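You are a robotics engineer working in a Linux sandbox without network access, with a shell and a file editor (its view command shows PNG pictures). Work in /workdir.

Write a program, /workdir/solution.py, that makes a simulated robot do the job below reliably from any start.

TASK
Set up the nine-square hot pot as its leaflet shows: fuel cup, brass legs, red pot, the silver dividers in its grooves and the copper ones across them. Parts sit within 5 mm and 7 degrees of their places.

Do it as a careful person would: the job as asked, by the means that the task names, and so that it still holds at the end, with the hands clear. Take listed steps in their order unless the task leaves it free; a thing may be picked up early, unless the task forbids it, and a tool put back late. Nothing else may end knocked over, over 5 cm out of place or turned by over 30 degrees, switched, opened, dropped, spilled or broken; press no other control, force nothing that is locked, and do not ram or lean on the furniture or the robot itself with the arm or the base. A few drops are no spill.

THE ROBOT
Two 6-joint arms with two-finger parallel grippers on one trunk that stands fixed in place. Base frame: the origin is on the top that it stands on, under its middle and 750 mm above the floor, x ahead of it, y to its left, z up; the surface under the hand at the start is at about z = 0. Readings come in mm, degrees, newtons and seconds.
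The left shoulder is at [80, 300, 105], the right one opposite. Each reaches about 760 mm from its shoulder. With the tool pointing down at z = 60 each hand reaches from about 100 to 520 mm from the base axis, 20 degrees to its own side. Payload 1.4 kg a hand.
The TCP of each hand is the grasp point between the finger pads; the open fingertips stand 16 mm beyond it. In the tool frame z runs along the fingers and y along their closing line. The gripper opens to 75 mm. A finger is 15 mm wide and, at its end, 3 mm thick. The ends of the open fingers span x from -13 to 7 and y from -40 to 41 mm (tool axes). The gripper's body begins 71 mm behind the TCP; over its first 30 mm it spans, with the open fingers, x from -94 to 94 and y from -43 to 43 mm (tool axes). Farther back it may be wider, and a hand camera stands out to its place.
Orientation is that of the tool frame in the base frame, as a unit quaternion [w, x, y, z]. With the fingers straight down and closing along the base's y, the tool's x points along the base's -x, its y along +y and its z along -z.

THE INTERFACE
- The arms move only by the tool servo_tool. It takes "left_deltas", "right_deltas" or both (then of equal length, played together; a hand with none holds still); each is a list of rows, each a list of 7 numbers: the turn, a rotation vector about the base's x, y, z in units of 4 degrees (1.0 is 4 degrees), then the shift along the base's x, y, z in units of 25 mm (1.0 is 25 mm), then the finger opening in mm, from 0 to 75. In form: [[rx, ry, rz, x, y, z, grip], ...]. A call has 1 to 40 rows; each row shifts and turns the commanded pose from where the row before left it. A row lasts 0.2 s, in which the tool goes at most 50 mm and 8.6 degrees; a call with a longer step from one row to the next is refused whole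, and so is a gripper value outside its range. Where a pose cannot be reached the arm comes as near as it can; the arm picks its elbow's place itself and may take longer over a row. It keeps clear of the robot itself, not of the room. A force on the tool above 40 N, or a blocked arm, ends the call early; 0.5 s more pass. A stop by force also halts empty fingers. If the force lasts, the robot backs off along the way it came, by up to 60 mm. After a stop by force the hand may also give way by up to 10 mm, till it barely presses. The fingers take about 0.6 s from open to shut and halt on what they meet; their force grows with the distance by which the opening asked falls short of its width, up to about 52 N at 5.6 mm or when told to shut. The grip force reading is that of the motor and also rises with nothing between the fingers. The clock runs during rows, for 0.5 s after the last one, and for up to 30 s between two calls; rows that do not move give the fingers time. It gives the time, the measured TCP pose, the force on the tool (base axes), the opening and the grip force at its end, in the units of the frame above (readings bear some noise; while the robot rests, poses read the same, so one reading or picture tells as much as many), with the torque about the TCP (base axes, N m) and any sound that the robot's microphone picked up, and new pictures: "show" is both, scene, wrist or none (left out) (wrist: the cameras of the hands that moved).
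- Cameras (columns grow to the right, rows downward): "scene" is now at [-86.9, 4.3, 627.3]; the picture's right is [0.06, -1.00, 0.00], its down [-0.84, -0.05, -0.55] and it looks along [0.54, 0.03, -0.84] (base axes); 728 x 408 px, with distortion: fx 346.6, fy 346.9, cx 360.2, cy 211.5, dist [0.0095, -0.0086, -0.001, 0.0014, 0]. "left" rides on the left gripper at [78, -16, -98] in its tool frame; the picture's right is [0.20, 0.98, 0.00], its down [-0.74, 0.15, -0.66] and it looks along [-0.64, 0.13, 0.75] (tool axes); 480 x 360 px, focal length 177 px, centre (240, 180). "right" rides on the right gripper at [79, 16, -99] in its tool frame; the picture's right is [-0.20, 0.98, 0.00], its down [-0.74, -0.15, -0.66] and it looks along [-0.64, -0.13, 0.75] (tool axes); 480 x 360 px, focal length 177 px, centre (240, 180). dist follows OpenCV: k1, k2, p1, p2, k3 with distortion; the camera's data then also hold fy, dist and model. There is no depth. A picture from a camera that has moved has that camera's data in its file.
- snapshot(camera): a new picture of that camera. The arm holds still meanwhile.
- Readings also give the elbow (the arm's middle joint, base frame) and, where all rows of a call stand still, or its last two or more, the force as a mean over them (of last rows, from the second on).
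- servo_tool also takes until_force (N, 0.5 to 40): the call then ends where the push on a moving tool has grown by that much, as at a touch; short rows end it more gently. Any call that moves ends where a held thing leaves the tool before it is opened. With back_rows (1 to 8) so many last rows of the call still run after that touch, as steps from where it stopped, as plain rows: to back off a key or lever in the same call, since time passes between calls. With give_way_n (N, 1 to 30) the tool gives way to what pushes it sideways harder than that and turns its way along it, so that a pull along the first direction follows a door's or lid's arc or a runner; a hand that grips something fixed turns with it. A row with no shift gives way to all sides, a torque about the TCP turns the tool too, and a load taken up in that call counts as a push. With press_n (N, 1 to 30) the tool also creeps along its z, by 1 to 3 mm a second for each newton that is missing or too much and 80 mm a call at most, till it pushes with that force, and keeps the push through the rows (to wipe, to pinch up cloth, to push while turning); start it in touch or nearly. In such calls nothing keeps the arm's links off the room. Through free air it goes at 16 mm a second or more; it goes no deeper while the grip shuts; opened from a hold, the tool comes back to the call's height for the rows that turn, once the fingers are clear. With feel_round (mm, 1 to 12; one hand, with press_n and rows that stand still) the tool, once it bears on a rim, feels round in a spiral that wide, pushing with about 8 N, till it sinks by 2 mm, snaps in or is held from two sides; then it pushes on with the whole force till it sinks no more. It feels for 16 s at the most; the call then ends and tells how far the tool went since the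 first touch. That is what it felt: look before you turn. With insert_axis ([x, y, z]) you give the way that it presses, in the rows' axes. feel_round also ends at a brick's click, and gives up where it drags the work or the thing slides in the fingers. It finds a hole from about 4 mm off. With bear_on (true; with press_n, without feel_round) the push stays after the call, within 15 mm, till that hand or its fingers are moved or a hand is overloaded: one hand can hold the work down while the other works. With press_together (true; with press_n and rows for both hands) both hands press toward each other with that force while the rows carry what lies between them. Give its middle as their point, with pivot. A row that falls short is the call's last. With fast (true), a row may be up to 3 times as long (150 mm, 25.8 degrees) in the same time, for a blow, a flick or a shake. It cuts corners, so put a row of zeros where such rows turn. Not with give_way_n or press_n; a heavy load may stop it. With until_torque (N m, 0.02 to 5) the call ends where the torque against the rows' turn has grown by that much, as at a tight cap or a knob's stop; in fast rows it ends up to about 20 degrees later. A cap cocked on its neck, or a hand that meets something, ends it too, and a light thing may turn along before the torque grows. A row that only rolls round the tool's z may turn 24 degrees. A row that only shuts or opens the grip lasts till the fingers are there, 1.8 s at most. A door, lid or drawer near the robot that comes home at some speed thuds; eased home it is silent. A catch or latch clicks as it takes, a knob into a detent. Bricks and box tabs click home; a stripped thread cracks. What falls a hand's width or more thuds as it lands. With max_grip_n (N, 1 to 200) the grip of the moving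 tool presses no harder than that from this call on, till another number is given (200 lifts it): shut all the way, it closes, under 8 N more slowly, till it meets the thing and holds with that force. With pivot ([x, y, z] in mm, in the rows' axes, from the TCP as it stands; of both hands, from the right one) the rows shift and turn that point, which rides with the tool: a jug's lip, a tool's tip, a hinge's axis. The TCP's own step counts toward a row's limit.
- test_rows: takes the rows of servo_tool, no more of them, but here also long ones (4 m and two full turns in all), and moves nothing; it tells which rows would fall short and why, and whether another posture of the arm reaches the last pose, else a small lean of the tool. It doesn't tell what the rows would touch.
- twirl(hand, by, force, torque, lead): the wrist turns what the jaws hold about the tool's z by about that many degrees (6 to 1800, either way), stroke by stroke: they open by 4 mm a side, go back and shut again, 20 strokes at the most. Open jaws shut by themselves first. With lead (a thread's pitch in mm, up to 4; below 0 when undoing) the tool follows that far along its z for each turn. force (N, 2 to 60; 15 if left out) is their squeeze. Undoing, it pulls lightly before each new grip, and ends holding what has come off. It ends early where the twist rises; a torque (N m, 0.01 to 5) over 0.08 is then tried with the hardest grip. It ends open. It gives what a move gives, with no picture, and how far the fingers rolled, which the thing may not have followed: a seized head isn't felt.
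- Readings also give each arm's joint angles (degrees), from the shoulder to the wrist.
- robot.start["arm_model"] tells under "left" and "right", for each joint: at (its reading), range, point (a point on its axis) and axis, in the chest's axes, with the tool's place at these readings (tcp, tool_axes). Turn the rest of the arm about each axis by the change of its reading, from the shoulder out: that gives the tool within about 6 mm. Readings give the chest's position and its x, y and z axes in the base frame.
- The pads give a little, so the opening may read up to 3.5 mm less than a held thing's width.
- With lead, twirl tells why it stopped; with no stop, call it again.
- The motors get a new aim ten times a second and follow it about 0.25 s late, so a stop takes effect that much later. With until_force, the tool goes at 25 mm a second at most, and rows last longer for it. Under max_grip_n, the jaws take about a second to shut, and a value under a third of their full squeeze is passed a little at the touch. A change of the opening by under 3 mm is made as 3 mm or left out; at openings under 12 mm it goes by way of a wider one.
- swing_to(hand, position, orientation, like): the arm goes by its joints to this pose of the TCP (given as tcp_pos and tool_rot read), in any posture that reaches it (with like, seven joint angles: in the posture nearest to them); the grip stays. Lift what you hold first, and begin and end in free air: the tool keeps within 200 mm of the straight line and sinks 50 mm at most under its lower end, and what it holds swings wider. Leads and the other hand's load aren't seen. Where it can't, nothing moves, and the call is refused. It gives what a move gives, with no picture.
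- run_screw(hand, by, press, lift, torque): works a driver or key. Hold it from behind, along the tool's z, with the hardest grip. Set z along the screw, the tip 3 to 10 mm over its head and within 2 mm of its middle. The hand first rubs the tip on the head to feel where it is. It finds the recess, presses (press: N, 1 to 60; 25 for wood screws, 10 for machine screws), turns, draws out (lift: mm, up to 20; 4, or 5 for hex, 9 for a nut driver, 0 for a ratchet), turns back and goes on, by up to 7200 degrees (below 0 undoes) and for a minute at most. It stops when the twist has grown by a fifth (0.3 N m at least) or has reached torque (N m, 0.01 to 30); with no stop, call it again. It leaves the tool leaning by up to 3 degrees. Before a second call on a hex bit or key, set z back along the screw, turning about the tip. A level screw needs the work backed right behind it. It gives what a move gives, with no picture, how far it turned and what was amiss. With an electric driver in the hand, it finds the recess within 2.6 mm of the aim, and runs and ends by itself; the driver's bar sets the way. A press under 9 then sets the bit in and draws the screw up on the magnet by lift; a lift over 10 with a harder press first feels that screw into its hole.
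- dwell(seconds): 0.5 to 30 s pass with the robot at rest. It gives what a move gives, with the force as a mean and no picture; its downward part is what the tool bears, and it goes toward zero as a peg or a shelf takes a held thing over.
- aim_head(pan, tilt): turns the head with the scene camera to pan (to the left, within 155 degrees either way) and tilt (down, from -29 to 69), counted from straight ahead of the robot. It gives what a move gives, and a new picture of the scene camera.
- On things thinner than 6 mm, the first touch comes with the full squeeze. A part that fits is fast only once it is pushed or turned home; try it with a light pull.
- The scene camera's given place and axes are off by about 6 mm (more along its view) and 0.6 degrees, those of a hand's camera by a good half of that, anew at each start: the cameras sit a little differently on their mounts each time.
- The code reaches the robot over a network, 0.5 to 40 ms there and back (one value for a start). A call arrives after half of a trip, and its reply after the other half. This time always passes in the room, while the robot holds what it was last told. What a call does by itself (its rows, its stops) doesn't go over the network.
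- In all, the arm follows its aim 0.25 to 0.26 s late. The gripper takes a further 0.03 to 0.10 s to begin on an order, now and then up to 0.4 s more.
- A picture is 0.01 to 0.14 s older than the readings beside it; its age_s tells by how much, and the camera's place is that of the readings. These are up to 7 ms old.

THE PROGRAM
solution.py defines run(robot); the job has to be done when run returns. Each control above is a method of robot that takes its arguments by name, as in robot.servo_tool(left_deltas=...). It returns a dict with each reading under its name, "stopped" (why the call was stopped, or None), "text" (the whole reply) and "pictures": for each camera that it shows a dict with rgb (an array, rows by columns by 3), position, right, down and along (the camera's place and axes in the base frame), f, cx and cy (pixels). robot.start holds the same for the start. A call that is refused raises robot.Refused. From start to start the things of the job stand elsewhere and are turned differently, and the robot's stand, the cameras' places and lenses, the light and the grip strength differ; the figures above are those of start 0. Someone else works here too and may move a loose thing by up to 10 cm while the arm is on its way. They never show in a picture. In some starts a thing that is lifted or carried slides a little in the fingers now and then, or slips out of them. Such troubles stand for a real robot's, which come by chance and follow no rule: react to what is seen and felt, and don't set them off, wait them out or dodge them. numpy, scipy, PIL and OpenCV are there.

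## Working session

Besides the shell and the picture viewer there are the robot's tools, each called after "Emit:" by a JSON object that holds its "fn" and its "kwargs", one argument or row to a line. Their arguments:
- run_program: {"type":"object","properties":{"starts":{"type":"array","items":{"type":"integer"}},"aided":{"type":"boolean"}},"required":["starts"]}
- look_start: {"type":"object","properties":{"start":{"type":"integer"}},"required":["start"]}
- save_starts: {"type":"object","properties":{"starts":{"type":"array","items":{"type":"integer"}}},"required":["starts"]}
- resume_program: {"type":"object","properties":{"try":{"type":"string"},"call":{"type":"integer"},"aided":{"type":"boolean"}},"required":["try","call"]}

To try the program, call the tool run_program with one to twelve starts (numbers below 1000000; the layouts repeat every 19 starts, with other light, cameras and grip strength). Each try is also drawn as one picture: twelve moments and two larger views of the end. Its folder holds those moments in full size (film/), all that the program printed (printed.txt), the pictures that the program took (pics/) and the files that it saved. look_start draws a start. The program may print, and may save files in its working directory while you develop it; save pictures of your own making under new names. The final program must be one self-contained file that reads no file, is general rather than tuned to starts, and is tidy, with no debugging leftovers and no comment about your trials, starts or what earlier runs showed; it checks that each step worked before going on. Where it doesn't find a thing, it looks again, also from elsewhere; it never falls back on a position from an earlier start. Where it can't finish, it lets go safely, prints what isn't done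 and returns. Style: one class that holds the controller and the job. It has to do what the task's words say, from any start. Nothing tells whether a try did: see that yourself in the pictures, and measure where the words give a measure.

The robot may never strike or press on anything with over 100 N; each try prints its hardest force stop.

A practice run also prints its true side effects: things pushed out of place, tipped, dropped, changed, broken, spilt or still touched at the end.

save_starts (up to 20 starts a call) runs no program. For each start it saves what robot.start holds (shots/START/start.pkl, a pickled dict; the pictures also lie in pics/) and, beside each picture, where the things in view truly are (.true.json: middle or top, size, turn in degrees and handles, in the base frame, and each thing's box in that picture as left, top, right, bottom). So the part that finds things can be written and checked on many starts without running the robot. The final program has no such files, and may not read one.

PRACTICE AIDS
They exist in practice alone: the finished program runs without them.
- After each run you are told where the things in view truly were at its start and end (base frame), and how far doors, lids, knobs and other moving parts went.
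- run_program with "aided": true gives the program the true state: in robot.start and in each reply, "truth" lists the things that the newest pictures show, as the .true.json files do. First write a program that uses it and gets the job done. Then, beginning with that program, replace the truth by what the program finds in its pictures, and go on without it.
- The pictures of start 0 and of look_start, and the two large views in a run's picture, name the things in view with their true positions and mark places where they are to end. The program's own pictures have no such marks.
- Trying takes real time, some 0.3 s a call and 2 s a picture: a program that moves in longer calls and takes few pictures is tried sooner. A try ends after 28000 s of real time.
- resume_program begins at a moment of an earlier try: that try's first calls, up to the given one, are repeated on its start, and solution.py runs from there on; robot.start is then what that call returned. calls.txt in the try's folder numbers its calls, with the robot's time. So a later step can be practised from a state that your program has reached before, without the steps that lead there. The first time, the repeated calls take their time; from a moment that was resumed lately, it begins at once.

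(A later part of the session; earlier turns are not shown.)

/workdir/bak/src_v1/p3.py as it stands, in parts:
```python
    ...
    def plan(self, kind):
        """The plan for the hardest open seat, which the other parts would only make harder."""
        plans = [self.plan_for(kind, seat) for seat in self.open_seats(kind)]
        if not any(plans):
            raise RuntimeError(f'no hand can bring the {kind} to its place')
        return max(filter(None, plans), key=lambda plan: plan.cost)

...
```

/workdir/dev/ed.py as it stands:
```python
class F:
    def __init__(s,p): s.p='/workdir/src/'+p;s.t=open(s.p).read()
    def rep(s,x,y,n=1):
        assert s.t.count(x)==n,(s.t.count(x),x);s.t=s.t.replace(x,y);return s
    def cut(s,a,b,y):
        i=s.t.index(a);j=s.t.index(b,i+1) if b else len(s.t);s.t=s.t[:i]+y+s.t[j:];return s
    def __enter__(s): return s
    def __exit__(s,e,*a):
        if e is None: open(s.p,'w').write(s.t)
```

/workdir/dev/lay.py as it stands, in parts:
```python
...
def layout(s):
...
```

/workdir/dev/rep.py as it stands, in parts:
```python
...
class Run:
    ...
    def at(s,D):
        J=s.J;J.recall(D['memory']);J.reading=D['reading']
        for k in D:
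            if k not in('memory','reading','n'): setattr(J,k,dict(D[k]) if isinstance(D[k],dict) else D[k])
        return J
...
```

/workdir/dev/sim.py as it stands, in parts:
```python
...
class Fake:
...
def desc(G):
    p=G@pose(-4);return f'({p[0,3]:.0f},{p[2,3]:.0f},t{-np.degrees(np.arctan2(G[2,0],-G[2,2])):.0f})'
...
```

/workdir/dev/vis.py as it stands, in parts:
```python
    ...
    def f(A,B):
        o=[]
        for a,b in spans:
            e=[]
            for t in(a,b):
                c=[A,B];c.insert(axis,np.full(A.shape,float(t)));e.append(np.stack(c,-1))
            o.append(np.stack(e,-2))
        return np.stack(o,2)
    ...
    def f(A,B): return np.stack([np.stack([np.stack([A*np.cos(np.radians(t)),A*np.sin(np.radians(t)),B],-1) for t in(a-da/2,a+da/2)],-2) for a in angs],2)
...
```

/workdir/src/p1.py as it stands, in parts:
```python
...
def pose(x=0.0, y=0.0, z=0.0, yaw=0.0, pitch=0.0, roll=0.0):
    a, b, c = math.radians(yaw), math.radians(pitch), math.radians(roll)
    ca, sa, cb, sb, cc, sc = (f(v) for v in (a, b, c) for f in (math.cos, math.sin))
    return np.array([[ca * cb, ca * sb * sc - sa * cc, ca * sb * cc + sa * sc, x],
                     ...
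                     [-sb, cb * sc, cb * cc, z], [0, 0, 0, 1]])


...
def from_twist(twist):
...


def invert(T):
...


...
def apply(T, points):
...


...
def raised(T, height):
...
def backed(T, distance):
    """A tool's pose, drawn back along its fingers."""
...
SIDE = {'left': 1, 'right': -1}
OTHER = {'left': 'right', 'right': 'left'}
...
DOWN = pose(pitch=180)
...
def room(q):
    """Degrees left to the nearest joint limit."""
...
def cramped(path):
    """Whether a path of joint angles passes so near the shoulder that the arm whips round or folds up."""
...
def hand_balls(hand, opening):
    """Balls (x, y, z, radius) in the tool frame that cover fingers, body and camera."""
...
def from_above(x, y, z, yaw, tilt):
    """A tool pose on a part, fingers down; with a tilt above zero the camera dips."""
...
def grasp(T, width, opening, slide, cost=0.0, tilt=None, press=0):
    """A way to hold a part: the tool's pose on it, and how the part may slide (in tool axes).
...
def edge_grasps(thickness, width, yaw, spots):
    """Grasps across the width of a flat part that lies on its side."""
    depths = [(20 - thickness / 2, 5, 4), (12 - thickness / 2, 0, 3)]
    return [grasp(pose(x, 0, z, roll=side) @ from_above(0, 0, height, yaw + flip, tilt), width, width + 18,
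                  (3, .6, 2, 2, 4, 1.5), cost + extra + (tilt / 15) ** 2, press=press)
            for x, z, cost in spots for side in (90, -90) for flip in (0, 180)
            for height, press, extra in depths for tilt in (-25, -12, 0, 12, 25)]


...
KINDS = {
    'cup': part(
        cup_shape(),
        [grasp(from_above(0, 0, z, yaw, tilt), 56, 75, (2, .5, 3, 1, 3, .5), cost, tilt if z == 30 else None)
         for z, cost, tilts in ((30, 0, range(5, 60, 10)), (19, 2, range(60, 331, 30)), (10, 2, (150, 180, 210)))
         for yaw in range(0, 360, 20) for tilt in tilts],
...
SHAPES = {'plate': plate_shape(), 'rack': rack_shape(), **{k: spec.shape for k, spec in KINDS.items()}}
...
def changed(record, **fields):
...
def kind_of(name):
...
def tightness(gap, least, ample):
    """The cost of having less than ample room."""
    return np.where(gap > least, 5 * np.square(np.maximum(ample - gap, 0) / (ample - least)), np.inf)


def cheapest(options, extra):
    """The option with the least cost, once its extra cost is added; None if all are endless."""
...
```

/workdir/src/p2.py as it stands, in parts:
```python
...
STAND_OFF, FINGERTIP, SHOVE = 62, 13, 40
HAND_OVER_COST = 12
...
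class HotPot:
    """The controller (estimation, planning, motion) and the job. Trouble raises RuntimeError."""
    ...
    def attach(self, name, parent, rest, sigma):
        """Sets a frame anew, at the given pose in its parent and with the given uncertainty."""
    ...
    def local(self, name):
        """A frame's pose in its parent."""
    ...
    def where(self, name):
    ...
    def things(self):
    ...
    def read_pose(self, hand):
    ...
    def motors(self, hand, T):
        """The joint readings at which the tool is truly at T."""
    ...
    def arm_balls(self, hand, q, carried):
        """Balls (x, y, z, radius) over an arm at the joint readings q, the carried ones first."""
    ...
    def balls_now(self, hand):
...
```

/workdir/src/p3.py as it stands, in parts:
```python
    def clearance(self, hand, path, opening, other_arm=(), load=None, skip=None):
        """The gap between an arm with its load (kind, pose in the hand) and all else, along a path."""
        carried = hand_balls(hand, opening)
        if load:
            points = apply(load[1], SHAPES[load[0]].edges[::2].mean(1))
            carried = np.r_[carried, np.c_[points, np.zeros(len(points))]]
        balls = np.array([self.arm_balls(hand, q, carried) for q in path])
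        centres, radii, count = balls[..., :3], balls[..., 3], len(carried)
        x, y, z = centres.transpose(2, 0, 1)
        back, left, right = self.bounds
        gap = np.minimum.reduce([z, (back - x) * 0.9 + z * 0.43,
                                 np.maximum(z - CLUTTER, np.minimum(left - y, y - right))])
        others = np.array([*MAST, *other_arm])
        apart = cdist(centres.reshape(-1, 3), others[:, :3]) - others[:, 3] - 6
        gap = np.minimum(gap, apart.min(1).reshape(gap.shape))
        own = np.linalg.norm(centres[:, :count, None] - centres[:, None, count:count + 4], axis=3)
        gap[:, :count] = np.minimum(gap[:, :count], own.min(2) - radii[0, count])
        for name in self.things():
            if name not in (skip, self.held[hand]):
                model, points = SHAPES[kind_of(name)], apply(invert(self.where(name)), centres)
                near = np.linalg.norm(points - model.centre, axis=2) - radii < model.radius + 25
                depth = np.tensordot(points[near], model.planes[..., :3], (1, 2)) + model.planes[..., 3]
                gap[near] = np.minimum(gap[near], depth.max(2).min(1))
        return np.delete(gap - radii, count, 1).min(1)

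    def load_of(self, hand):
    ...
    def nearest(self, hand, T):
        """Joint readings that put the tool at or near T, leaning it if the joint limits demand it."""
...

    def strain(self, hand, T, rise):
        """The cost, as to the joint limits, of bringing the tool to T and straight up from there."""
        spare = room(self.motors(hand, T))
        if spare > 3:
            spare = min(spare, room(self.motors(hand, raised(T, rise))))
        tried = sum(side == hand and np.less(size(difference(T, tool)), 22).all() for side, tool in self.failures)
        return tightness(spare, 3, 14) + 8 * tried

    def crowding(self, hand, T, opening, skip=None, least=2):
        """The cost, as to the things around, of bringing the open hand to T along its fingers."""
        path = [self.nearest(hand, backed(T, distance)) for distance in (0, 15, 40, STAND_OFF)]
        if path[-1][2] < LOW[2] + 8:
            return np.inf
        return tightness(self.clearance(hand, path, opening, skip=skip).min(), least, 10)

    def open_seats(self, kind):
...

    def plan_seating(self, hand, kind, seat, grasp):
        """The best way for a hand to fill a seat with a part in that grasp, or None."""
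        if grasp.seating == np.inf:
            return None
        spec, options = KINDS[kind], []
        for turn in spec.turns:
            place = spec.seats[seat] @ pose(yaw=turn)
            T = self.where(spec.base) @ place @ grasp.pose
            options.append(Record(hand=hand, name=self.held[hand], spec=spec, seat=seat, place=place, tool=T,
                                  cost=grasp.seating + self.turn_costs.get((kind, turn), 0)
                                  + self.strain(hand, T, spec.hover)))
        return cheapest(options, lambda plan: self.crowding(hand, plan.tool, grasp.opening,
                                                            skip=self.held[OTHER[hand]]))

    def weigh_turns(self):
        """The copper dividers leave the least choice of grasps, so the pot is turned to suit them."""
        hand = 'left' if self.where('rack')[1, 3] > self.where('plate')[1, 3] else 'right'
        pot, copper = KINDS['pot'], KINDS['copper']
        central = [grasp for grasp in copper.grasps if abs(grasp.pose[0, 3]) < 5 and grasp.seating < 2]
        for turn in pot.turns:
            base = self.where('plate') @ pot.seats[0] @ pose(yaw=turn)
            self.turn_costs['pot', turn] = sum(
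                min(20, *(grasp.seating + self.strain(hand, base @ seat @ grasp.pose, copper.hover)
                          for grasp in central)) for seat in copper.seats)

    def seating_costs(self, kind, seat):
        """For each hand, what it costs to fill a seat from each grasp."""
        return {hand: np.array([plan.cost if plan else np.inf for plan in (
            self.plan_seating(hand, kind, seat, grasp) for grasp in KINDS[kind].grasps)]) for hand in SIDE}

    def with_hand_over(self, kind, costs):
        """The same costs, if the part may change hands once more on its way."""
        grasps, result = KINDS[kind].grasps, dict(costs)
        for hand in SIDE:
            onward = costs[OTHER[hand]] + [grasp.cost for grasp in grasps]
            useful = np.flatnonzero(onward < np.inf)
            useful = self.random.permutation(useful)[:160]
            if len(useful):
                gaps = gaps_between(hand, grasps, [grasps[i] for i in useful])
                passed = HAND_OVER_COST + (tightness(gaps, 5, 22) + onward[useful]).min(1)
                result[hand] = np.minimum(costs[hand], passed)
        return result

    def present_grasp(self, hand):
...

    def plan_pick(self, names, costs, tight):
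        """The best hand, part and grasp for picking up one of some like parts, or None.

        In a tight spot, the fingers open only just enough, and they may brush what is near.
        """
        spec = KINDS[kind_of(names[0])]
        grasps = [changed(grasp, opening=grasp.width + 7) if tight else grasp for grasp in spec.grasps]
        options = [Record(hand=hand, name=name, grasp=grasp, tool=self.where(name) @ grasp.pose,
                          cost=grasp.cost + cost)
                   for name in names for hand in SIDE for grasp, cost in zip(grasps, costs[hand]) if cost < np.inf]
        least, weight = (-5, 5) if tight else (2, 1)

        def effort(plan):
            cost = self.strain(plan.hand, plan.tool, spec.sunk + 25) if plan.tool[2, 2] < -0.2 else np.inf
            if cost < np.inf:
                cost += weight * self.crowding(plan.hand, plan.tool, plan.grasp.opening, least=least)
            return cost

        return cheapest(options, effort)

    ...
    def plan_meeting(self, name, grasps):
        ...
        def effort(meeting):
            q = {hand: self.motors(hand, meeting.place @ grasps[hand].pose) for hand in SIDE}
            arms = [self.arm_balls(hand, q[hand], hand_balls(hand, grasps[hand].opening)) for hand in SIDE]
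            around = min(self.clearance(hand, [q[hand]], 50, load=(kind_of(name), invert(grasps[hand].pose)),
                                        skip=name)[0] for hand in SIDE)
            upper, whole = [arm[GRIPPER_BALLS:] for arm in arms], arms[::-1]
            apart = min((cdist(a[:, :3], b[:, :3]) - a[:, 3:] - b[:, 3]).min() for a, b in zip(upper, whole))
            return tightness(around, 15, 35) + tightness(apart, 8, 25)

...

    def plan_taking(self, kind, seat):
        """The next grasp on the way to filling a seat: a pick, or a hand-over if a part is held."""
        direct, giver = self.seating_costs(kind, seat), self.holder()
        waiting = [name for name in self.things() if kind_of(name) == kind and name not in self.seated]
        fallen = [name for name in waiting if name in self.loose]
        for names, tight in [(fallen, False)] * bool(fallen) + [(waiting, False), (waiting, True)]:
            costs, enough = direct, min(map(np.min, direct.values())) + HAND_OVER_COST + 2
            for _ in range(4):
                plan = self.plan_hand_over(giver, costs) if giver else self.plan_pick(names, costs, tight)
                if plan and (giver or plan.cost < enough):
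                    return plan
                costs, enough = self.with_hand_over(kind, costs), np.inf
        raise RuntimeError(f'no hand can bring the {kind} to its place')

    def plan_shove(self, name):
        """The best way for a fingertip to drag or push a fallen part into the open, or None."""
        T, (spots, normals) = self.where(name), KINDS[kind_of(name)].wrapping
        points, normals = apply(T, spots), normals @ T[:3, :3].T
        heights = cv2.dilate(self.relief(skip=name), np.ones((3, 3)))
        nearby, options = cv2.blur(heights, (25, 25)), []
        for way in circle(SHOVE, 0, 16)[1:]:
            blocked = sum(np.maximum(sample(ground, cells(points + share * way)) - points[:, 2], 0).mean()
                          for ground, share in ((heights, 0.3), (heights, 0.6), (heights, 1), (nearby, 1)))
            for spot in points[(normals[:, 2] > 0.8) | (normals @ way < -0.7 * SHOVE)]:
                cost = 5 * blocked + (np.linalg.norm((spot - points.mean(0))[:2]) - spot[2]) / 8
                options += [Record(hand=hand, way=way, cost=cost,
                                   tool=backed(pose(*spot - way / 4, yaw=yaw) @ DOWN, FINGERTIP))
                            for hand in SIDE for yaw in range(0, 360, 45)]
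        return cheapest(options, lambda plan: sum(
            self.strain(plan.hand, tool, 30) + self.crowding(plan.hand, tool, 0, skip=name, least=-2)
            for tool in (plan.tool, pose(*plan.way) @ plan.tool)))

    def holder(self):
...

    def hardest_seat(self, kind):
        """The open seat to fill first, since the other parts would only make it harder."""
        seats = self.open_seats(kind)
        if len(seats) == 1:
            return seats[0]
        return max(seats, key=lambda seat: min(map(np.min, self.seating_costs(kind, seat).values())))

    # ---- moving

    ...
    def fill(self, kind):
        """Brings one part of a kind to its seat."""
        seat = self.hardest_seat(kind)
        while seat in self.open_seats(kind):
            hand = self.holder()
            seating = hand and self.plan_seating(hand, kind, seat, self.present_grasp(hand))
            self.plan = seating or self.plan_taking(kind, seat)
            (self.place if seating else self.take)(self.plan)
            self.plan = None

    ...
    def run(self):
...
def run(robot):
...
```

```bash
cd /workdir && cat > dev/t32.py <<'E'
import sys,time; sys.path.insert(0,'/workdir/dev')
from rep import *
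R=Run('021_start1008')
E=[e for e in R.log if e['kind']=='recover'];J=R.at(E[-1]['before'])
spec=KINDS['copper']
def worst(J,h,T,o):
    B=J.arm_balls(h,J.nearest(h,T),hand_balls(h,o));out=[]
    for n in J.things():
        m=SHAPES[kind_of(n)];p=apply(invert(J.where(n)),B[:,:3]);d=(np.tensordot(p,m.planes[...,:3],(1,2))+m.planes[...,3]).max(2).min(1)-B[:,3]
        out.append((float(round(d.min(),1)),n,int(d.argmin())))
    return sorted(out)[:1]
for h in SIDE:
  for x in (0,10,-10):
    for tilt in range(-15,61,5):
      for turn in (0,180):
        T=J.where('pot')@spec.seats[0]@pose(yaw=turn)@from_above(x,0,36,0,tilt)
        r=min(room(J.motors(h,T)),room(J.motors(h,raised(T,65))))
        path=[J.nearest(h,backed(T,x)) for x in (0,15,40,STAND_OFF)]
        if r>-5 and x==0 or r>0 and tilt==25: print(h,x,tilt,turn,'room %.1f'%r,J.motors(h,T),J.motors(h,raised(T,65)),'back q2 %.0f'%path[-1][2],J.clearance(h,path,16),worst(J,h,T,16))
E
python dev/t32.py
```

```text
left 0 35 180 room 0.4 [ 32.   34.9  59.7  64.3  60.7 -58.6] [ 31.9  45.   26.4  87.4  60.7 -58.6] back q2 47 [ 3.6  4.6  5.2 17.3] [(3.6, 'silver 2', 16)]
left 0 40 180 room 10.1 [ 30.4  32.1  65.7  58.8  56.  -58.6] [ 30.3  37.9  40.8  77.9  55.9 -58.7] back q2 55 [ 1.5  2.4  3.7 14.1] [(1.5, 'silver 2', 16)]
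left 0 45 180 room 17.4 [ 28.8  29.7  71.2  53.3  51.2 -58.4] [ 28.8  33.5  50.2  70.6  51.2 -58.4] back q2 63 [-0.9  0.   1.2 10.6] [(-0.9, 'silver 2', 16)]
left 0 50 180 room 24.1 [ 27.3  27.7  76.4  47.7  46.4 -57.7] [ 27.3  30.1  58.   63.9  46.4 -57.8] back q2 69 [-3.4 -2.6 -1.6  6.9] [(-3.4, 'silver 2', 16)]
left 0 55 180 room 30.9 [ 25.9  26.   81.4  41.7  41.6 -56.6] [ 25.8  27.2  64.9  57.1  41.6 -56.7] back q2 75 [-6.1 -5.3 -3.5  8.7] [(-6.1, 'silver 2', 16)]
left 0 60 180 room 34.9 [ 24.5  24.6  86.3  35.   36.9 -54.8] [ 24.5  24.7  71.4  49.9  36.9 -54.9] back q2 80 [-8.9 -8.2 -2.3  6.5] [(-8.9, 'silver 2', 16)]
right 0 35 0 room -1.7 [ 32.4  36.2  58.7  62.5  61.6 -44.4] [ 32.3  46.8  24.3  86.3  61.5 -44.5] back q2 49 [ 3.5  4.5  6.3 17.4] [(3.5, 'silver 1', 16)]
right 0 40 0 room 13.9 [ 30.9  32.6  66.2  55.4  57.3 -43.9] [ 30.8  38.   42.3  74.1  57.2 -44. ] back q2 59 [ 1.4  2.4  3.8 14.2] [(1.4, 'silver 1', 16)]
right 0 45 0 room 22.8 [ 29.6  29.6  73.   48.4  53.  -43. ] [ 29.5  32.7  53.1  65.2  52.9 -43.2] back q2 68 [-0.8  0.   1.2 10.8] [(-0.8, 'silver 1', 16)]
right 0 50 0 room 31.1 [ 28.2  27.1  79.2  41.2  48.7 -41.8] [ 28.1  28.7  61.9  56.9  48.6 -41.9] back q2 76 [-3.3 -2.5 -1.5  7.1] [(-3.3, 'silver 1', 16)]
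right 0 55 0 room 39.4 [ 26.9  24.9  85.1  33.6  44.5 -39.9] [ 26.8  25.3  69.7  48.6  44.4 -40. ] back q2 82 [-6.  -5.2 -4.5  7.1] [(-6.0, 'silver 1', 16)]
right 0 60 0 room 38.3 [ 25.6  23.2  90.8  25.2  40.3 -37.3] [ 25.5  22.5  77.   39.8  40.3 -37.4] back q2 89 [-8.8 -8.1 -3.8  6.1] [(-8.8, 'silver 1', 16)]
```

```bash
cd /workdir && cat > /tmp/e.py <<'E'
import sys; sys.path.insert(0,'/workdir/dev')
from ed import F
with F('p3.py') as f:
    f.rep('''    def clearance(self, hand, path, opening, other_arm=(), load=None, skip=None):
        """The gap between an arm with its load (kind, pose in the hand) and all else, along a path."""
''','''    def clearance(self, hand, path, opening, other_arm=(), load=None, skip=(), leeway=0):
        """The gap between an arm with its load (kind, pose in the hand) and all else, along a path.

        With leeway, the arm counts as that much slimmer, though less so at the thin fingertips.
        """
''')
    f.rep('''            if name not in (skip, self.held[hand]):''','''            if name not in (*skip, self.held[hand]):''')
    f.rep('''        return np.delete(gap - radii, count, 1).min(1)''','''        return np.delete(gap - radii + np.minimum(leeway, 2 + radii / 2), count, 1).min(1)''')
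    f.rep('''    def crowding(self, hand, T, opening, skip=None, least=2):''','''    def crowding(self, hand, T, opening, leeway, skip=()):''')
    f.rep('''self.clearance(hand, path, opening, skip=skip).min(), least, 10)''','''self.clearance(hand, path, opening, skip=skip, leeway=leeway).min(), 2, 10)''')
    f.rep('''    def plan_seating(self, hand, kind, seat, grasp):''','''    def plan_seating(self, hand, kind, seat, grasp, leeway):''')
    f.rep('''        return cheapest(options, lambda plan: self.crowding(hand, plan.tool, grasp.opening,
                                                            skip=self.held[OTHER[hand]]))
''','''        skip = [self.holder()] and [self.held[self.holder()]] if self.holder() else self.loose
        return cheapest(options, lambda plan: self.crowding(hand, plan.tool, grasp.opening, leeway, skip))
'''.replace("[self.holder()] and [self.held[self.holder()]] if","self.held.values() if"))
    f.rep('''abs(grasp.pose[0, 3]) < 5 and grasp.seating < 2]''','''abs(grasp.pose[0, 3]) < 5 and grasp.seating < 6]''')
    f.cut('''    def seating_costs(self, kind, seat):''','''    def with_hand_over(''','''    def ways_to_fill(self, kind, seat):
        """What it costs each hand to fill a seat from each grasp, with as little leeway as will do."""
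        for leeway in range(2 * np.clip(self.fumbles - 1, 0, 3), 7, 2):
            plans = {hand: [self.plan_seating(hand, kind, seat, grasp, leeway) for grasp in KINDS[kind].grasps]
                     for hand in SIDE}
            costs = {hand: np.array([plan.cost if plan else np.inf for plan in plans[hand]]) for hand in SIDE}
            least = min(map(np.min, costs.values()))
            if least < np.inf:
                break
        return Record(seat=seat, leeway=leeway, costs=costs, least=least)

''')
    f.cut('''        least, weight = (-5, 5) if tight''','''        return cheapest(options, effort)''','''        leeway, weight, flattest = (7, 4, 0.2) if tight else (0, 1, -0.2)

        def effort(plan):
            cost = self.strain(plan.hand, plan.tool, spec.sunk + 25) if plan.tool[2, 2] < flattest else np.inf
            if cost < np.inf:
                cost += weight * self.crowding(plan.hand, plan.tool, plan.grasp.opening, leeway)
            return cost

''')
    f.rep('''skip=name)[0] for hand in SIDE)''','''skip=[name])[0] for hand in SIDE)''')
    f.rep('''    def plan_taking(self, kind, seat):''','''    def plan_taking(self, kind, ways):''')
    f.rep('''        direct, giver = self.seating_costs(kind, seat), self.holder()
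''','''        giver = self.holder()
''')
    f.rep('''direct, min(map(np.min, direct.values())) + HAND_OVER_COST + 2''','''ways.costs, ways.least + HAND_OVER_COST + 2''')
    f.rep('''                options += [Record(hand=hand, way=way, cost=cost,
                                   tool=backed(pose(*spot - way / 4, yaw=yaw) @ DOWN, FINGERTIP))
                            for hand in SIDE for yaw in range(0, 360, 45)]
''','''                options += [Record(hand=hand, way=way, cost=cost + tilt / 15,
                                   tool=backed(pose(*spot - way / 4, yaw, -tilt) @ DOWN, FINGERTIP))
                            for hand in SIDE for yaw in range(-135, 136, 45) for tilt in (0, 35)]
''')
    f.rep('''tool, 0, skip=name, least=-2)''','''tool, 0, 4, [name])''')
    f.cut('''    def hardest_seat(self, kind):''','''    # ---- moving''','')
    f.cut('''        """Brings one part of a kind to its seat."""''','''            (self.place if seating''','''        """Brings one part of a kind to the hardest open seat, which the others would only make harder."""
        ways = max((self.ways_to_fill(kind, seat) for seat in self.open_seats(kind)),
                   key=lambda ways: (ways.leeway, ways.least))
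        while ways.seat in self.open_seats(kind):
            hand = self.holder()
            seating = hand and self.plan_seating(hand, kind, ways.seat, self.present_grasp(hand), ways.leeway + 2)
            self.plan = seating or self.plan_taking(kind, ways)
''')
with F('p1.py') as f:
    f.rep('''for tilt in (-25, -12, 0, 12, 25)]''','''for tilt in (-25, -12, 0, 12, 25, 38)]''')
E
python /tmp/e.py; grep -n "skip\b" src/p3.py | cut -c1-170; cat dev/lay.py | head -40
```

```text
1:    def clearance(self, hand, path, opening, other_arm=(), load=None, skip=(), leeway=0):
22:            if name not in (*skip, self.held[hand]):
97:    def crowding(self, hand, T, opening, leeway, skip=()):
102:        return tightness(self.clearance(hand, path, opening, skip=skip, leeway=leeway).min(), 2, 10)
119:        skip = self.held.values() if self.holder() else self.loose
120:        return cheapest(options, lambda plan: self.crowding(hand, plan.tool, grasp.opening, leeway, skip))
214:                                        skip=[name])[0] for hand in SIDE)
239:        heights = cv2.dilate(self.relief(skip=name), np.ones((3, 3)))
541:    def relief(self, skip=None):
544:        solids = [apply(self.where(name), points) for name in self.things() if name not in (skip, *self.held.values())
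from vis import *
import json
def layout(s):
    seen={}
    for c in ['scene','left','right']:
        for t in json.load(open(f'/workdir/shots/{s}/pics/000_{c}.true.json'))['things']: seen[(t['name'],tuple(t['centre']))]=t
    g=lambda n:[t for (k,_),t in seen.items() if n in k]
    f=lambda t:pose([*t['centre'][:2],0],Rz(t['yaw']))
    d=g('silver divider')+g('copper divider');yaw=d[0]['yaw'];c=np.mean([t['centre'] for t in d],0)
    rack=pose([c[0],c[1],0],Rz(yaw))@pose([0,41.5,0])
    return dict(plate=f(g('stove plate')[0]),pot=f(g('red hot pot')[0]),cup=f(g('fuel cup')[0]),rack=rack)
```

```bash
cd /workdir && cat > /tmp/e.py <<'E'
import sys; sys.path.insert(0,'/workdir/dev')
from ed import F
with F('p3.py') as f:
    f.rep('''key=lambda ways: (ways.leeway, ways.least))''','''key=lambda ways: (ways.least < np.inf, ways.leeway, ways.least))''')
E
python /tmp/e.py; cat > dev/sim2.py <<'E'
# dry run of the planner with random arm errors, shifted things and slides
from sim import *
import sim
class Wild(Dry):
    def see_held(s,v,hand):
        name,g=s.held[hand],s.grasp[hand]
        if not hasattr(g,'done') or s.rnd.random()<s.slippy:
            tw=s.rnd.normal(size=6)*g.slide*.6*(not hasattr(g,'done'));G=invert(s.local(name))@from_twist(tw)
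            if hasattr(g,'done') and kind_of(name)!='pot':
                d=s.rnd.uniform(2,7)
                if getattr(g,'slid',0)+d<12: G=G@pose(*d*s.where(hand)[2,:3]*[1,0,1]);g.slid=getattr(g,'slid',0)+d;s.out.append('~')
            g.done=1;s.attach(name,hand,invert(G),np.zeros(6))
    def take(s,p):
        s.robot.width[p.hand]=p.grasp.width;s.out.append(('>' if s.holder() else ' '+p.name[:3]+':')+p.hand[0]+(f'{p.cost:.0f}' if p.cost>15 else ''));HotPot.take(s,p)
    def ways_to_fill(s,*a):
        w=super().ways_to_fill(*a)
        if w.leeway: s.out.append(f' (L{w.leeway})')
        return w
    def route(s,h,T,o):
        p=HotPot.route(s,h,T,o);g=s.clearance(h,p,o,s.balls_now(OTHER[h]),s.load_of(h));s.gaps.append(g.min())
        if cramped(p): s.out.append('[cr]')
        return p
    def attempt(s,step):
        try: return step() or False
        except RuntimeError as e: s.out.append(f' [!{e}]');s.n+=1;assert s.n<5
def wild(seed):
    n=seed%19;R=Fake(n);J=Wild(R);R.T={h:J.read_pose(h) for h in SIDE};rnd=J.rnd=np.random.default_rng(seed);J.out=[];J.n=0;J.slippy=rnd.choice([0,0,.15])
    all_=pose(*rnd.normal(size=2)*5,0,rnd.normal()*1)
    J.Y={k:all_@T@pose(*rnd.normal(size=2)*3,0,rnd.normal()*2) for k,T in lay.layout(n).items()};J.pics=0;J.gaps=[];t=time.time()
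    for h in SIDE:
        for f in ('base','joints'):
            sl=J.frames[f'{h} {f}'].slot;J.state[sl]=rnd.normal(size=6)*np.sqrt(np.diag(J.covariance)[sl])
    import io,contextlib
    try:
        with contextlib.redirect_stdout(io.StringIO()): J.run()
    except AssertionError: J.out.append(' FAIL')
    print(f'{seed}/{n}'+''.join(J.out),f'| gap {min(J.gaps):.0f} {time.time()-t:.0f}s',flush=True);return J
if __name__=='__main__':
    for n in eval(sys.argv[1]): wild(n)
E
cd dev; (timeout 560 python sim2.py "range(0,38,2)" > /tmp/o1 2>&1 & timeout 560 python sim2.py "range(1,38,2)" > /tmp/o2 2>&1; wait); cat /tmp/o1 /tmp/o2
```

```text
0/0 cup:l leg:r leg:r~ leg:r leg:r~ pot:l sil:r21>l sil:r21>l cop:r cop:r | gap 9 15s
2/2 cup:l leg:r leg:r~ leg:r leg:r~ pot:r sil:r~ sil:r cop:r cop:r | gap 14 16s
4/4 cup:l leg:r leg:r~ leg:r leg:r~ pot:l sil:r22>l sil:r21>l~ cop:r cop:r | gap 11 15s
6/6 cup:l leg:r leg:r leg:r leg:r pot:l sil:l sil:l cop:l cop:r | gap 11 15s
8/8 cup:r leg:r leg:r leg:r leg:r pot:l sil:l sil:r26>l~ cop:r~ cop:r | gap 10 15s
10/10 cup:l~ leg:r leg:l leg:r leg:r~ pot:l sil:r sil:l cop:r cop:r | gap 8 15s
12/12 cup:l leg:r leg:r leg:r leg:r pot:l sil:l sil:r27>l cop:r cop:r | gap 7 16s
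14/14 cup:l leg:r leg:r leg:r leg:r pot:l sil:r sil:r cop:r cop:r | gap 14 16s
16/16 cup:l leg:r leg:r leg:r leg:r pot:l sil:r sil:r22>l cop:r cop:r | gap 11 15s
18/18 cup:l leg:r leg:r leg:r leg:r~ pot:l sil:r22>l sil:r24>l~ cop:r cop:r~ | gap 11 15s
20/1 cup:l~ leg:l leg:l29>r>l leg:r43>l29>r>l leg:r pot:l sil:l sil:l~ (L2) cop:r35>l22>r~ cop:r31>l18>r | gap 11 20s
22/3 cup:l leg:r leg:r leg:r leg:r pot:l sil:r43>l30>r16>l~ sil:r27>l~ cop:r cop:r | gap 9 23s
24/5 cup:l leg:l leg:r leg:r leg:r pot:l sil:l sil:l cop:r cop:r | gap 7 18s
26/7 cup:r leg:r leg:r leg:r~ leg:r pot:r sil:r sil:r~ cop:r cop:r | gap 6 18s
28/9 cup:l leg:r leg:r leg:r leg:r pot:l sil:r sil:r cop:r cop:r | gap 14 17s
30/11 cup:l leg:r leg:r leg:r leg:r pot:l sil:r21>l sil:r21>l cop:r cop:r | gap 12 18s
32/13 cup:l leg:r leg:r leg:r~ leg:r pot:l sil:r~ sil:r~ cop:r cop:r | gap 10 18s
34/15 cup:l leg:r leg:r leg:r leg:r pot:l sil:r sil:r21>l cop:r cop:r | gap 11 18s
36/17 cup:l leg:r leg:r leg:r leg:r pot:l sil:r21>l sil:r22>l cop:r cop:r | gap 11 18s
1/1 cup:l leg:r leg:l leg:r16>l26>r>l26>r>l26>r>l26>r>l26>r>l26>r>l26>r>l26>r leg:r pot:l sil:l sil:l cop:r35>l22>r cop:r | gap 7 16s
3/3 cup:r~ leg:r leg:r leg:r~ leg:r pot:l sil:r sil:r25>l~ cop:r cop:r~ | gap 11 15s
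5/5 cup:l leg:l leg:r leg:r leg:r pot:l sil:l sil:l~ cop:r33>l21>r~ cop:r | gap 9 17s
7/7 cup:r leg:r leg:r leg:r leg:r~ pot:r sil:r sil:r cop:r cop:r | gap 5 13s
9/9 cup:r leg:r leg:r leg:r leg:r pot:l sil:r sil:r cop:r cop:r | gap 10 15s
11/11 cup:l leg:r leg:r leg:r leg:r pot:l sil:r21>l sil:r21>l cop:r cop:r | gap 11 14s
13/13 cup:l leg:r~ leg:r~ leg:r leg:r pot:l sil:r sil:r cop:r cop:r~ | gap 11 17s
15/15 cup:r leg:r leg:r leg:r leg:r pot:l sil:r sil:r30>l cop:r cop:r | gap 9 18s
17/17 cup:l leg:r~ leg:r leg:r~ leg:r pot:l sil:r21>l sil:r23>l~ cop:r cop:r~ | gap 10 15s
19/0 cup:l leg:r leg:r leg:r28>l>r leg:r pot:l sil:r21>l sil:r21>l cop:r cop:r | gap 13 15s
21/2 cup:l leg:r leg:r leg:l26>r>l [!no hand can bring the leg to its place] [!no hand can bring the leg to its place] (L2) [!no hand can bring the leg to its place] (L4) [!no hand can bring the leg to its place] (L6) [!no hand can bring the leg to its place] FAIL | gap 9 23s
23/4 cup:l leg:r leg:r leg:r leg:r pot:l sil:r sil:r21>l cop:r cop:r | gap 11 17s
25/6 cup:l leg:l leg:r leg:r leg:r pot:l sil:l sil:l cop:r cop:l | gap 5 19s
27/8 cup:l leg:r leg:r leg:r leg:r pot:l sil:l sil:r22>l cop:r cop:r | gap 6 18s
29/10 cup:l leg:r leg:r~ leg:r leg:r pot:l sil:r sil:l cop:r~ cop:r | gap 7 19s
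31/12 cup:l leg:r leg:r leg:r leg:r pot:l sil:r21>l sil:r22>l cop:r cop:r | gap 11 18s
33/14 cup:l leg:r leg:r leg:r leg:r pot:l sil:r sil:r cop:r cop:r | gap 14 17s
35/16 cup:l leg:r leg:r leg:r leg:r pot:l sil:r sil:r21>l cop:r cop:r | gap 10 17s
37/18 cup:l leg:r leg:r leg:r leg:r pot:l sil:r24>l sil:r25>l cop:r cop:r | gap 11 17s
```

```bash
cd /workdir/dev && cat > t33.py <<'E'
from sim2 import *
import sim2
_ps=Wild.plan_taking
def why(s,hand,kind,seat,g):
    spec=KINDS[kind];o=[]
    for turn in spec.turns:
        T=s.where(spec.base)@spec.seats[seat]@pose(yaw=turn)@g.pose
        path=[s.nearest(hand,backed(T,x)) for x in (0,15,40,STAND_OFF)]
        a,b=s.motors(hand,T),s.motors(hand,raised(T,spec.hover))
        if room(a)>-15: o.append(f'{a} {room(a):.1f} up {room(b):.1f} backq2 {path[-1][2]:.1f} gap {s.clearance(hand,path,g.opening,skip=s.held.values()).min():.1f}')
    return desc(g.pose),o
def ps(s,kind,ways):
    h=s.holder()
    if h and s.grasp[h].seating<np.inf: print('  refused',kind,h,*why(s,h,kind,ways.seat,s.present_grasp(h)),file=sys.stderr)
    if not h and ways.least>2.5:
        print('  ways',kind,ways.seat,{k:(int((c<99).sum()),round(float(c.min()),1)) for k,c in ways.costs.items()},file=sys.stderr)
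        for k,c in ways.costs.items():
            if c.min()<99: print('     best',k,*why(s,k,kind,ways.seat,KINDS[kind].grasps[c.argmin()]),file=sys.stderr)
    return _ps(s,kind,ways)
Wild.plan_taking=ps
for n in eval(sys.argv[1]): wild(n)
E
python t33.py "[21,20,19]" 2>&1 | cut -c1-200 | awk '!s[$0]++' | head -70
```

```text
  ways cup 0 {'left': (108, 2.6), 'right': (108, 2.6)}
     best left (0,30,t15) ['[  60.3   18.9   99.    62.2   75.  -104. ] 14.0 up 14.0 backq2 86.6 gap 2.6', '[ 60.2  18.  100.2  59.3  74.8 -93.6] 24.4 up 24.4 backq2 88.6 gap 2.9', '[ 60.3  17.2 101.4
     best right (0,30,t15) ['[  56.5   23.1   94.9   71.7   76.7 -123.3] -5.3 up -5.4 backq2 79.6 gap 3.8', '[ 57.7  23.3  94.6  72.4 100.9 129.7] -11.7 up -11.7 backq2 78.8 gap 3.5', '[ 57.7  22.6  9
  refused leg left (-0,57,t60) ['[ 68.7  33.2  87.1  92.3 142.3 127.6] -9.6 up -9.6 backq2 89.5 gap -28.1']
21/2 cup:l leg:r leg:r leg:l26>r>l [!no hand can bring the leg to its place] [!no hand can bring the leg to its place] (L2) [!no hand can bring the leg to its place] (L4) [!no hand can bring the leg t
  ways cup 0 {'left': (108, 2.6), 'right': (90, 2.6)}
     best left (0,30,t15) ['[ 39.2  44.9  58.   80.9  76.8 -89.1] 7.1 up 3.0 backq2 67.8 gap 2.9', '[ 39.2  43.6  60.1  77.3  77.  -78.8] 10.7 up 6.6 backq2 61.1 gap 2.6', '[ 39.2  42.5  62.2  73.8  7
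     best right (0,30,t15) ['[ 42.   46.3  53.6  69.6 102.6  56.6] 18.4 up 14.0 backq2 40.6 gap 4.3', '[ 41.9  45.3  55.4  66.9 100.7  46.6] 21.1 up 16.8 backq2 44.7 gap 4.3', '[41.8 44.6 56.9 64.7 98
  ways pot 0 {'left': (126, 5.1), 'right': (118, 5.1)}
     best left (0,45,t20) ['[28.7 23.5 72.2 68.8 98.2 19.5] 19.2 up 12.8 backq2 61.2 gap 48.2', '[ 32.7  62.2  11.2 102.2  73.5 -64.2] -14.8 up -16.4 backq2 28.5 gap 24.0']
     best right (17,45,t20) ['[ 32.8  24.7  69.   68.3 101.4  36.9] 19.7 up 13.0 backq2 56.3 gap 36.9', '[ 33.4  60.4  13.2  94.4  74.2 -49.4] -12.8 up -12.8 backq2 28.5 gap -1.2']
  ways silver 1 {'left': (24, 2.8), 'right': (14, 5.2)}
     best left (-40,36,t30) ['[ 50.   22.9  75.6  61.2 110.5  37.9] 26.8 up 10.2 backq2 67.7 gap 6.0']
     best right (40,36,t35) ['[ 50.   20.5  78.4  60.4 120.4  60.4] 27.6 up 11.1 backq2 68.8 gap 3.9']
  ways copper 0 {'left': (0, inf), 'right': (2, 6.7)}
     best right (-0,36,t40) ['[ 32.2  31.4  64.6  54.2  62.  -34.6] 33.8 up 13.8 backq2 59.7 gap 1.5']
  refused copper right (0,35,t-1) []
  ways copper 1 {'left': (2, 7.0), 'right': (8, 3.3)}
     best left (10,36,t40) ['[ 33.8  23.1  77.3  64.5  55.8 -58.3] 23.5 up 7.3 backq2 67.4 gap 5.2']
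     best right (-0,36,t30) ['[ 40.8  26.3  69.3  59.7  72.2 -29.5] 28.3 up 10.1 backq2 61.3 gap 5.4']
  refused copper right (-1,35,t-15) []
20/1 cup:l~ leg:l leg:l29>r>l leg:r43>l29>r>l leg:r pot:l sil:l sil:l~ (L2) cop:r35>l22>r~ cop:r31>l18>r | gap 11 20s
     best left (0,30,t15) ['[ 46.1  20.6 100.5  55.5  78.  -66.6] 32.5 up 28.6 backq2 90.8 gap 4.3', '[ 46.1  19.8 101.6  52.8  79.2 -56.3] 35.2 up 31.3 backq2 92.7 gap 4.3', '[ 46.2  19.1 102.6  50.3
     best right (0,30,t15) ['[ 54.3  31.9  83.6  61.9 105.7  68. ] 26.1 up 22.3 backq2 73.1 gap 4.3', '[ 54.3  31.1  84.9  59.  104.5  57.8] 29.0 up 25.2 backq2 75.7 gap 2.6', '[ 54.2  30.3  86.2  56.
  refused silver right (78,34,t24) ['[  38.1   40.    51.8  102.4   70.6 -120. ] -14.4 up -39.0 backq2 88.4 gap -7.2', '[ 69.1  24.1  76.1  84.3 115.4  93.5] 3.7 up -13.7 backq2 82.2 gap -7.0']
  refused silver right (77,37,t25) ['[ 68.9  44.   43.9  96.5 116.9  93.5] -8.5 up -29.1 backq2 77.4 gap -8.0']
19/0 cup:l leg:r leg:r leg:r28>l>r leg:r pot:l sil:r21>l sil:r21>l cop:r cop:r | gap 13 17s
```

```bash
cd /workdir/dev && python t33.py "[1]" 2>&1 | cut -c1-200 | grep -E "refused|ways leg|best.*,5[0-9]" | head -14; cat > t34.py <<'E'
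from sim2 import *
_w=Wild.ways_to_fill
def w(s,kind,seat):
    r=_w(s,kind,seat)
    if kind=='leg': print('  seat',seat,(s.where('plate')@KINDS['leg'].seats[seat])[:2,3],(s.where('plate')@KINDS['leg'].seats[seat])[:2,0],'L',r.leeway,{k:(int((c<99).sum()),round(float(c.min()),1),desc(KINDS[kind].grasps[c.argmin()].pose)) for k,c in r.costs.items()},s.seated,file=sys.stderr)
    if kind=='pot' or s.n>0: raise AssertionError
    return r
Wild.ways_to_fill=w
for n in eval(sys.argv[1]): wild(n)
E
python t34.py "[21,1]"
```

```text
  refused leg right (-0,46,t27) ['[ 42.8  46.5  55.1  77.3  62.2 -81. ] 10.7 up 4.7 backq2 62.3 gap -3.4']
  refused leg right (0,45,t27) ['[ 42.9  46.6  55.   77.4  62.2 -81.2] 10.6 up 4.6 backq2 62.5 gap -3.8']
  refused leg right (1,45,t25) ['[ 43.6  47.7  52.8  78.9  64.4 -80.5] 9.1 up 2.8 backq2 66.4 gap 1.0']
  refused leg right (2,45,t26) ['[ 43.5  47.   54.2  77.7  63.6 -80.4] 10.3 up 4.2 backq2 63.1 gap -1.3']
  refused leg right (-3,48,t21) ['[ 44.7  47.6  51.8  79.8  68.5 -79.6] 8.2 up 1.8 backq2 68.5 gap 12.5']
  refused leg right (0,46,t25) ['[ 43.7  47.3  53.1  78.8  64.6 -80.6] 9.2 up 2.9 backq2 66.0 gap 2.9']
  refused leg right (0,45,t27) ['[ 43.1  47.   54.3  77.9  63.  -81. ] 10.1 up 4.0 backq2 63.7 gap -2.1']
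  refused leg right (1,45,t22) ['[ 44.8  47.5  52.6  78.9  67.7 -79.2] 9.1 up 2.8 backq2 65.9 gap 8.3']
  refused copper right (1,36,t-5) ['[ 31.   43.4  45.   91.6  85.5 131.2] -13.2 up -25.2 backq2 69.6 gap -5.5']
21/2 cup:l leg:r leg:r leg:l26>r>l [!no hand can bring the leg to its place] FAIL | gap 9 14s
1/1 cup:l leg:r leg:l leg:r16>l26>r>l26>r>l26>r>l26>r>l26>r>l26>r>l26>r>l26>r leg:r FAIL | gap 7 12s  seat 0 [192.4 -50.5] [-0.7 -0.7] L 0 {'left': (43, 0.0, '(0,58,t20)'), 'right': (31, 0.0, '(0,58,t20)')} {'cup': 0}
  seat 1 [296.4 -48.6] [ 0.7 -0.7] L 0 {'left': (22, 0.0, '(0,58,t20)'), 'right': (48, 0.0, '(0,58,t20)')} {'cup': 0}
  seat 2 [294.4  55.4] [0.7 0.7] L 0 {'left': (53, 0.0, '(0,58,t20)'), 'right': (17, 0.0, '(0,58,t20)')} {'cup': 0}
  seat 3 [190.5  53.4] [-0.7  0.7] L 0 {'left': (32, 0.0, '(0,58,t20)'), 'right': (36, 0.0, '(0,58,t20)')} {'cup': 0}
  seat 1 [296.4 -48.6] [ 0.7 -0.7] L 0 {'left': (22, 0.0, '(0,58,t20)'), 'right': (47, 0.0, '(0,58,t20)')} {'cup': 0, 'leg 1': 0}
  seat 2 [294.4  55.4] [0.7 0.7] L 0 {'left': (46, 0.0, '(0,58,t20)'), 'right': (11, 0.0, '(0,58,t20)')} {'cup': 0, 'leg 1': 0}
  seat 3 [190.5  53.4] [-0.7  0.7] L 0 {'left': (31, 0.0, '(0,58,t20)'), 'right': (35, 0.0, '(0,58,t20)')} {'cup': 0, 'leg 1': 0}
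  seat 2 [294.4  55.4] [0.7 0.7] L 0 {'left': (45, 0.0, '(0,58,t20)'), 'right': (11, 0.0, '(0,58,t20)')} {'cup': 0, 'leg 1': 0, 'leg 2': 1}
  seat 3 [190.5  53.4] [-0.7  0.7] L 0 {'left': (31, 0.0, '(0,58,t20)'), 'right': (29, 0.0, '(0,58,t20)')} {'cup': 0, 'leg 1': 0, 'leg 2': 1}
  seat 3 [190.5  53.4] [-0.7  0.7] L 0 {'left': (31, 0.0, '(0,58,t20)'), 'right': (29, 0.0, '(0,58,t20)')} {'cup': 0, 'leg 1': 0, 'leg 2': 1, 'leg 3': 2}
  seat 3 [190.5  53.4] [-0.7  0.7] L 0 {'left': (31, 0.0, '(0,58,t20)'), 'right': (29, 0.0, '(0,58,t20)')} {'cup': 0, 'leg 1': 0, 'leg 2': 1, 'leg 3': 2}
  seat 0 [479.9  46. ] [0.8 0.6] L 0 {'left': (11, 1.6, '(-0,46,t30)'), 'right': (13, 0.3, '(0,46,t25)')} {'cup': 0}
  seat 1 [377.3  62.9] [-0.6  0.8] L 0 {'left': (16, 0.0, '(0,58,t20)'), 'right': (12, 4.3, '(-0,46,t30)')} {'cup': 0}
  seat 2 [360.4 -39.6] [-0.8 -0.6] L 0 {'left': (2, 10.1, '(0,46,t-10)'), 'right': (21, 0.0, '(0,58,t20)')} {'cup': 0}
  seat 3 [462.9 -56.6] [ 0.6 -0.8] L 0 {'left': (9, 0.3, '(0,46,t25)'), 'right': (0, inf, '(0,58,t-40)')} {'cup': 0}
  seat 1 [377.3  62.9] [-0.6  0.8] L 0 {'left': (16, 0.0, '(0,58,t20)'), 'right': (11, 4.3, '(-0,46,t30)')} {'cup': 0, 'leg 2': 0}
  seat 2 [360.4 -39.6] [-0.8 -0.6] L 0 {'left': (2, 10.1, '(0,46,t-10)'), 'right': (21, 0.0, '(0,58,t20)')} {'cup': 0, 'leg 2': 0}
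  seat 3 [462.9 -56.6] [ 0.6 -0.8] L 0 {'left': (9, 0.3, '(0,46,t25)'), 'right': (0, inf, '(0,58,t-40)')} {'cup': 0, 'leg 2': 0}
  seat 1 [377.3  62.9] [-0.6  0.8] L 0 {'left': (16, 0.0, '(0,58,t20)'), 'right': (1, 9.4, '(0,46,t25)')} {'cup': 0, 'leg 2': 0, 'leg 1': 3}
  seat 2 [360.4 -39.6] [-0.8 -0.6] L 0 {'left': (2, 10.1, '(0,46,t-10)'), 'right': (21, 0.0, '(0,58,t20)')} {'cup': 0, 'leg 2': 0, 'leg 1': 3}
  seat 2 [360.4 -39.6] [-0.8 -0.6] L 0 {'left': (2, 10.1, '(0,46,t-10)'), 'right': (21, 0.0, '(0,58,t20)')} {'cup': 0, 'leg 2': 0, 'leg 1': 3, 'leg 4': 1}
```

```bash
cd /workdir && cat > /tmp/e.py <<'E'
import sys; sys.path.insert(0,'/workdir/dev')
from ed import F
with F('p3.py') as f:
    f.rep('''    def strain(self, hand, T, rise):''','''    def strain(self, hand, T, rise, leeway=0):''')
    f.rep('''        spare = room(self.motors(hand, T))
        if spare > 3:
            spare = min(spare, room(self.motors(hand, raised(T, rise))))
''','''        spare = room(self.motors(hand, T))
        if spare > 3:
            spare = min(spare, room(self.motors(hand, raised(T, rise))) + leeway / 2)
''')
    f.rep('''+ self.strain(hand, T, spec.hover)))''','''+ self.strain(hand, T, spec.hover, leeway)))''')
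    f.rep('''            seating = hand and self.plan_seating(hand, kind, ways.seat, self.present_grasp(hand), ways.leeway + 2)
''','''            seating = hand and self.plan_as_held(hand, kind, ways)
''')
    f.rep('''    def plan_pick(self''','''    def plan_as_held(self, hand, kind, ways):
        """How to seat the held part, or None; a grasp that was fit for it gets more leeway once it has slid."""
        grasp = self.present_grasp(hand)
        was_fit = self.plan_seating(hand, kind, ways.seat, changed(grasp, pose=grasp.first), ways.leeway + 1)
        return self.plan_seating(hand, kind, ways.seat, grasp, ways.leeway + (5 if was_fit else 1))

    def plan_pick(self''')
with F('p1.py') as f:
    f.rep('''    return np.where(gap > least, 5 * np.square(np.maximum(ample - gap, 0) / (ample - least)), np.inf)''',
'''    lack = np.clip((ample - gap) / (ample - least), 0, 1)
    return np.where(gap > least, 5 * lack ** 2 + 8 * lack ** 10, np.inf)''')
E
python /tmp/e.py; cd dev; cat > t35.py <<'E'
from sim2 import *
J=wild(int(sys.argv[1]));kind=sys.argv[2];spec=KINDS[kind]
def worst(J,h,T,o):
    B=J.arm_balls(h,J.nearest(h,T),hand_balls(h,o));out=[]
    for n in J.things():
        m=SHAPES[kind_of(n)];p=apply(invert(J.where(n)),B[:,:3]);d=(np.tensordot(p,m.planes[...,:3],(1,2))+m.planes[...,3]).max(2).min(1)-B[:,3]
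        out.append((float(round(d.min(),1)),n,int(d.argmin())))
    return sorted(out)[:1]
print(J.held,J.bounds)
for name in [n for n in J.things() if kind_of(n)==kind and n not in J.seated]:
    print(name,J.where(name)[:3,3],J.where(name)[:2,0]);out=[]
    for h in SIDE:
        for g in spec.grasps:
            T=J.where(name)@g.pose;r=min(room(J.motors(h,T)),room(J.motors(h,raised(T,39))))
            if T[2,2]>.2 or r<-3: continue
            path=[J.nearest(h,backed(T,x)) for x in (0,15,40,STAND_OFF)]
            gap=J.clearance(h,path,g.opening);out.append((min(r-3,gap.min()-2,path[-1][2]-34),h,desc(g.pose),g.seating,'room %.1f'%r,gap,J.motors(h,T),path[-1][2],worst(J,h,T,g.opening)))
    out.sort(key=lambda o:-o[0])
    for o in out[:8]: print(*o[1:])
E
python t35.py 21 leg
```

```text
21/2 cup:l leg:r leg:r leg:l26>r>l [!no hand can bring the leg to its place] [!no hand can bring the leg to its place] (L2) [!no hand can bring the leg to its place] (L4) [!no hand can bring the leg to its place] (L6) [!no hand can bring the leg to its place] FAIL | gap 9 24s
{'left': None, 'right': None} (np.float64(564.0840155313596), np.float64(379.59934903059883), np.float64(-376.888734591842))
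leg 4 [ 525.2 -251.6    8. ] [ 0.1 -1. ]
right (-0,12,t-45) inf room -2.8 [-18.6 -10.6   6.2   7.3] [ 22.2  64.9  47.9  83.4 132.2 -67.5] 58.29965196907725 [(-18.6, 'rack', 26)]
left (-16,64,t75) inf room 9.2 [-20.1 -11.1  -4.6   1.1] [ 43.   66.6  42.8  -2.5  51.  -16.1] 67.93481727647726 [(-20.1, 'rack', 41)]
left (26,64,t90) inf room 2.1 [-46. -46. -46. -46.] [ 44.6  79.7  31.7 -23.8  51.   -3.7] 66.4009816623503 [(-24.0, 'rack', 40)]
left (-16,64,t90) inf room 30.9 [-46. -46. -46. -46.] [ 42.   66.6  58.4 -37.5  48.4  -3.7] 79.9159962914694 [(-24.0, 'rack', 40)]
right (0,9,t65) inf room 36.8 [-46.8 -40.5 -29.9 -27. ] [  3.9  19.1 138.2 -40.6  86.7   0.6] 149.45002670912083 [(-23.6, 'rack', 40)]
right (0,9,t65) inf room 38.8 [-46.8 -40.5 -29.9 -28.6] [  4.   20.3 136.2 -39.9  86.8   0.6] 147.6727554028495 [(-23.6, 'rack', 40)]
left (-0,12,t75) inf room 5.6 [-66.9 -63.1 -56.6 -50.9] [ 44.   76.   35.9  -5.3  51.9 -15.7] 66.1682948953633 [(-17.2, 'rack', 39)]
right (0,9,t78) inf room 19.5 [-76.6 -73.4 -68.2 -63.7] [  3.8  28.4 143.8 -68.5  86.5   1.2] 158.13144436043328 [(-18.5, 'copper 1', 39)]
```

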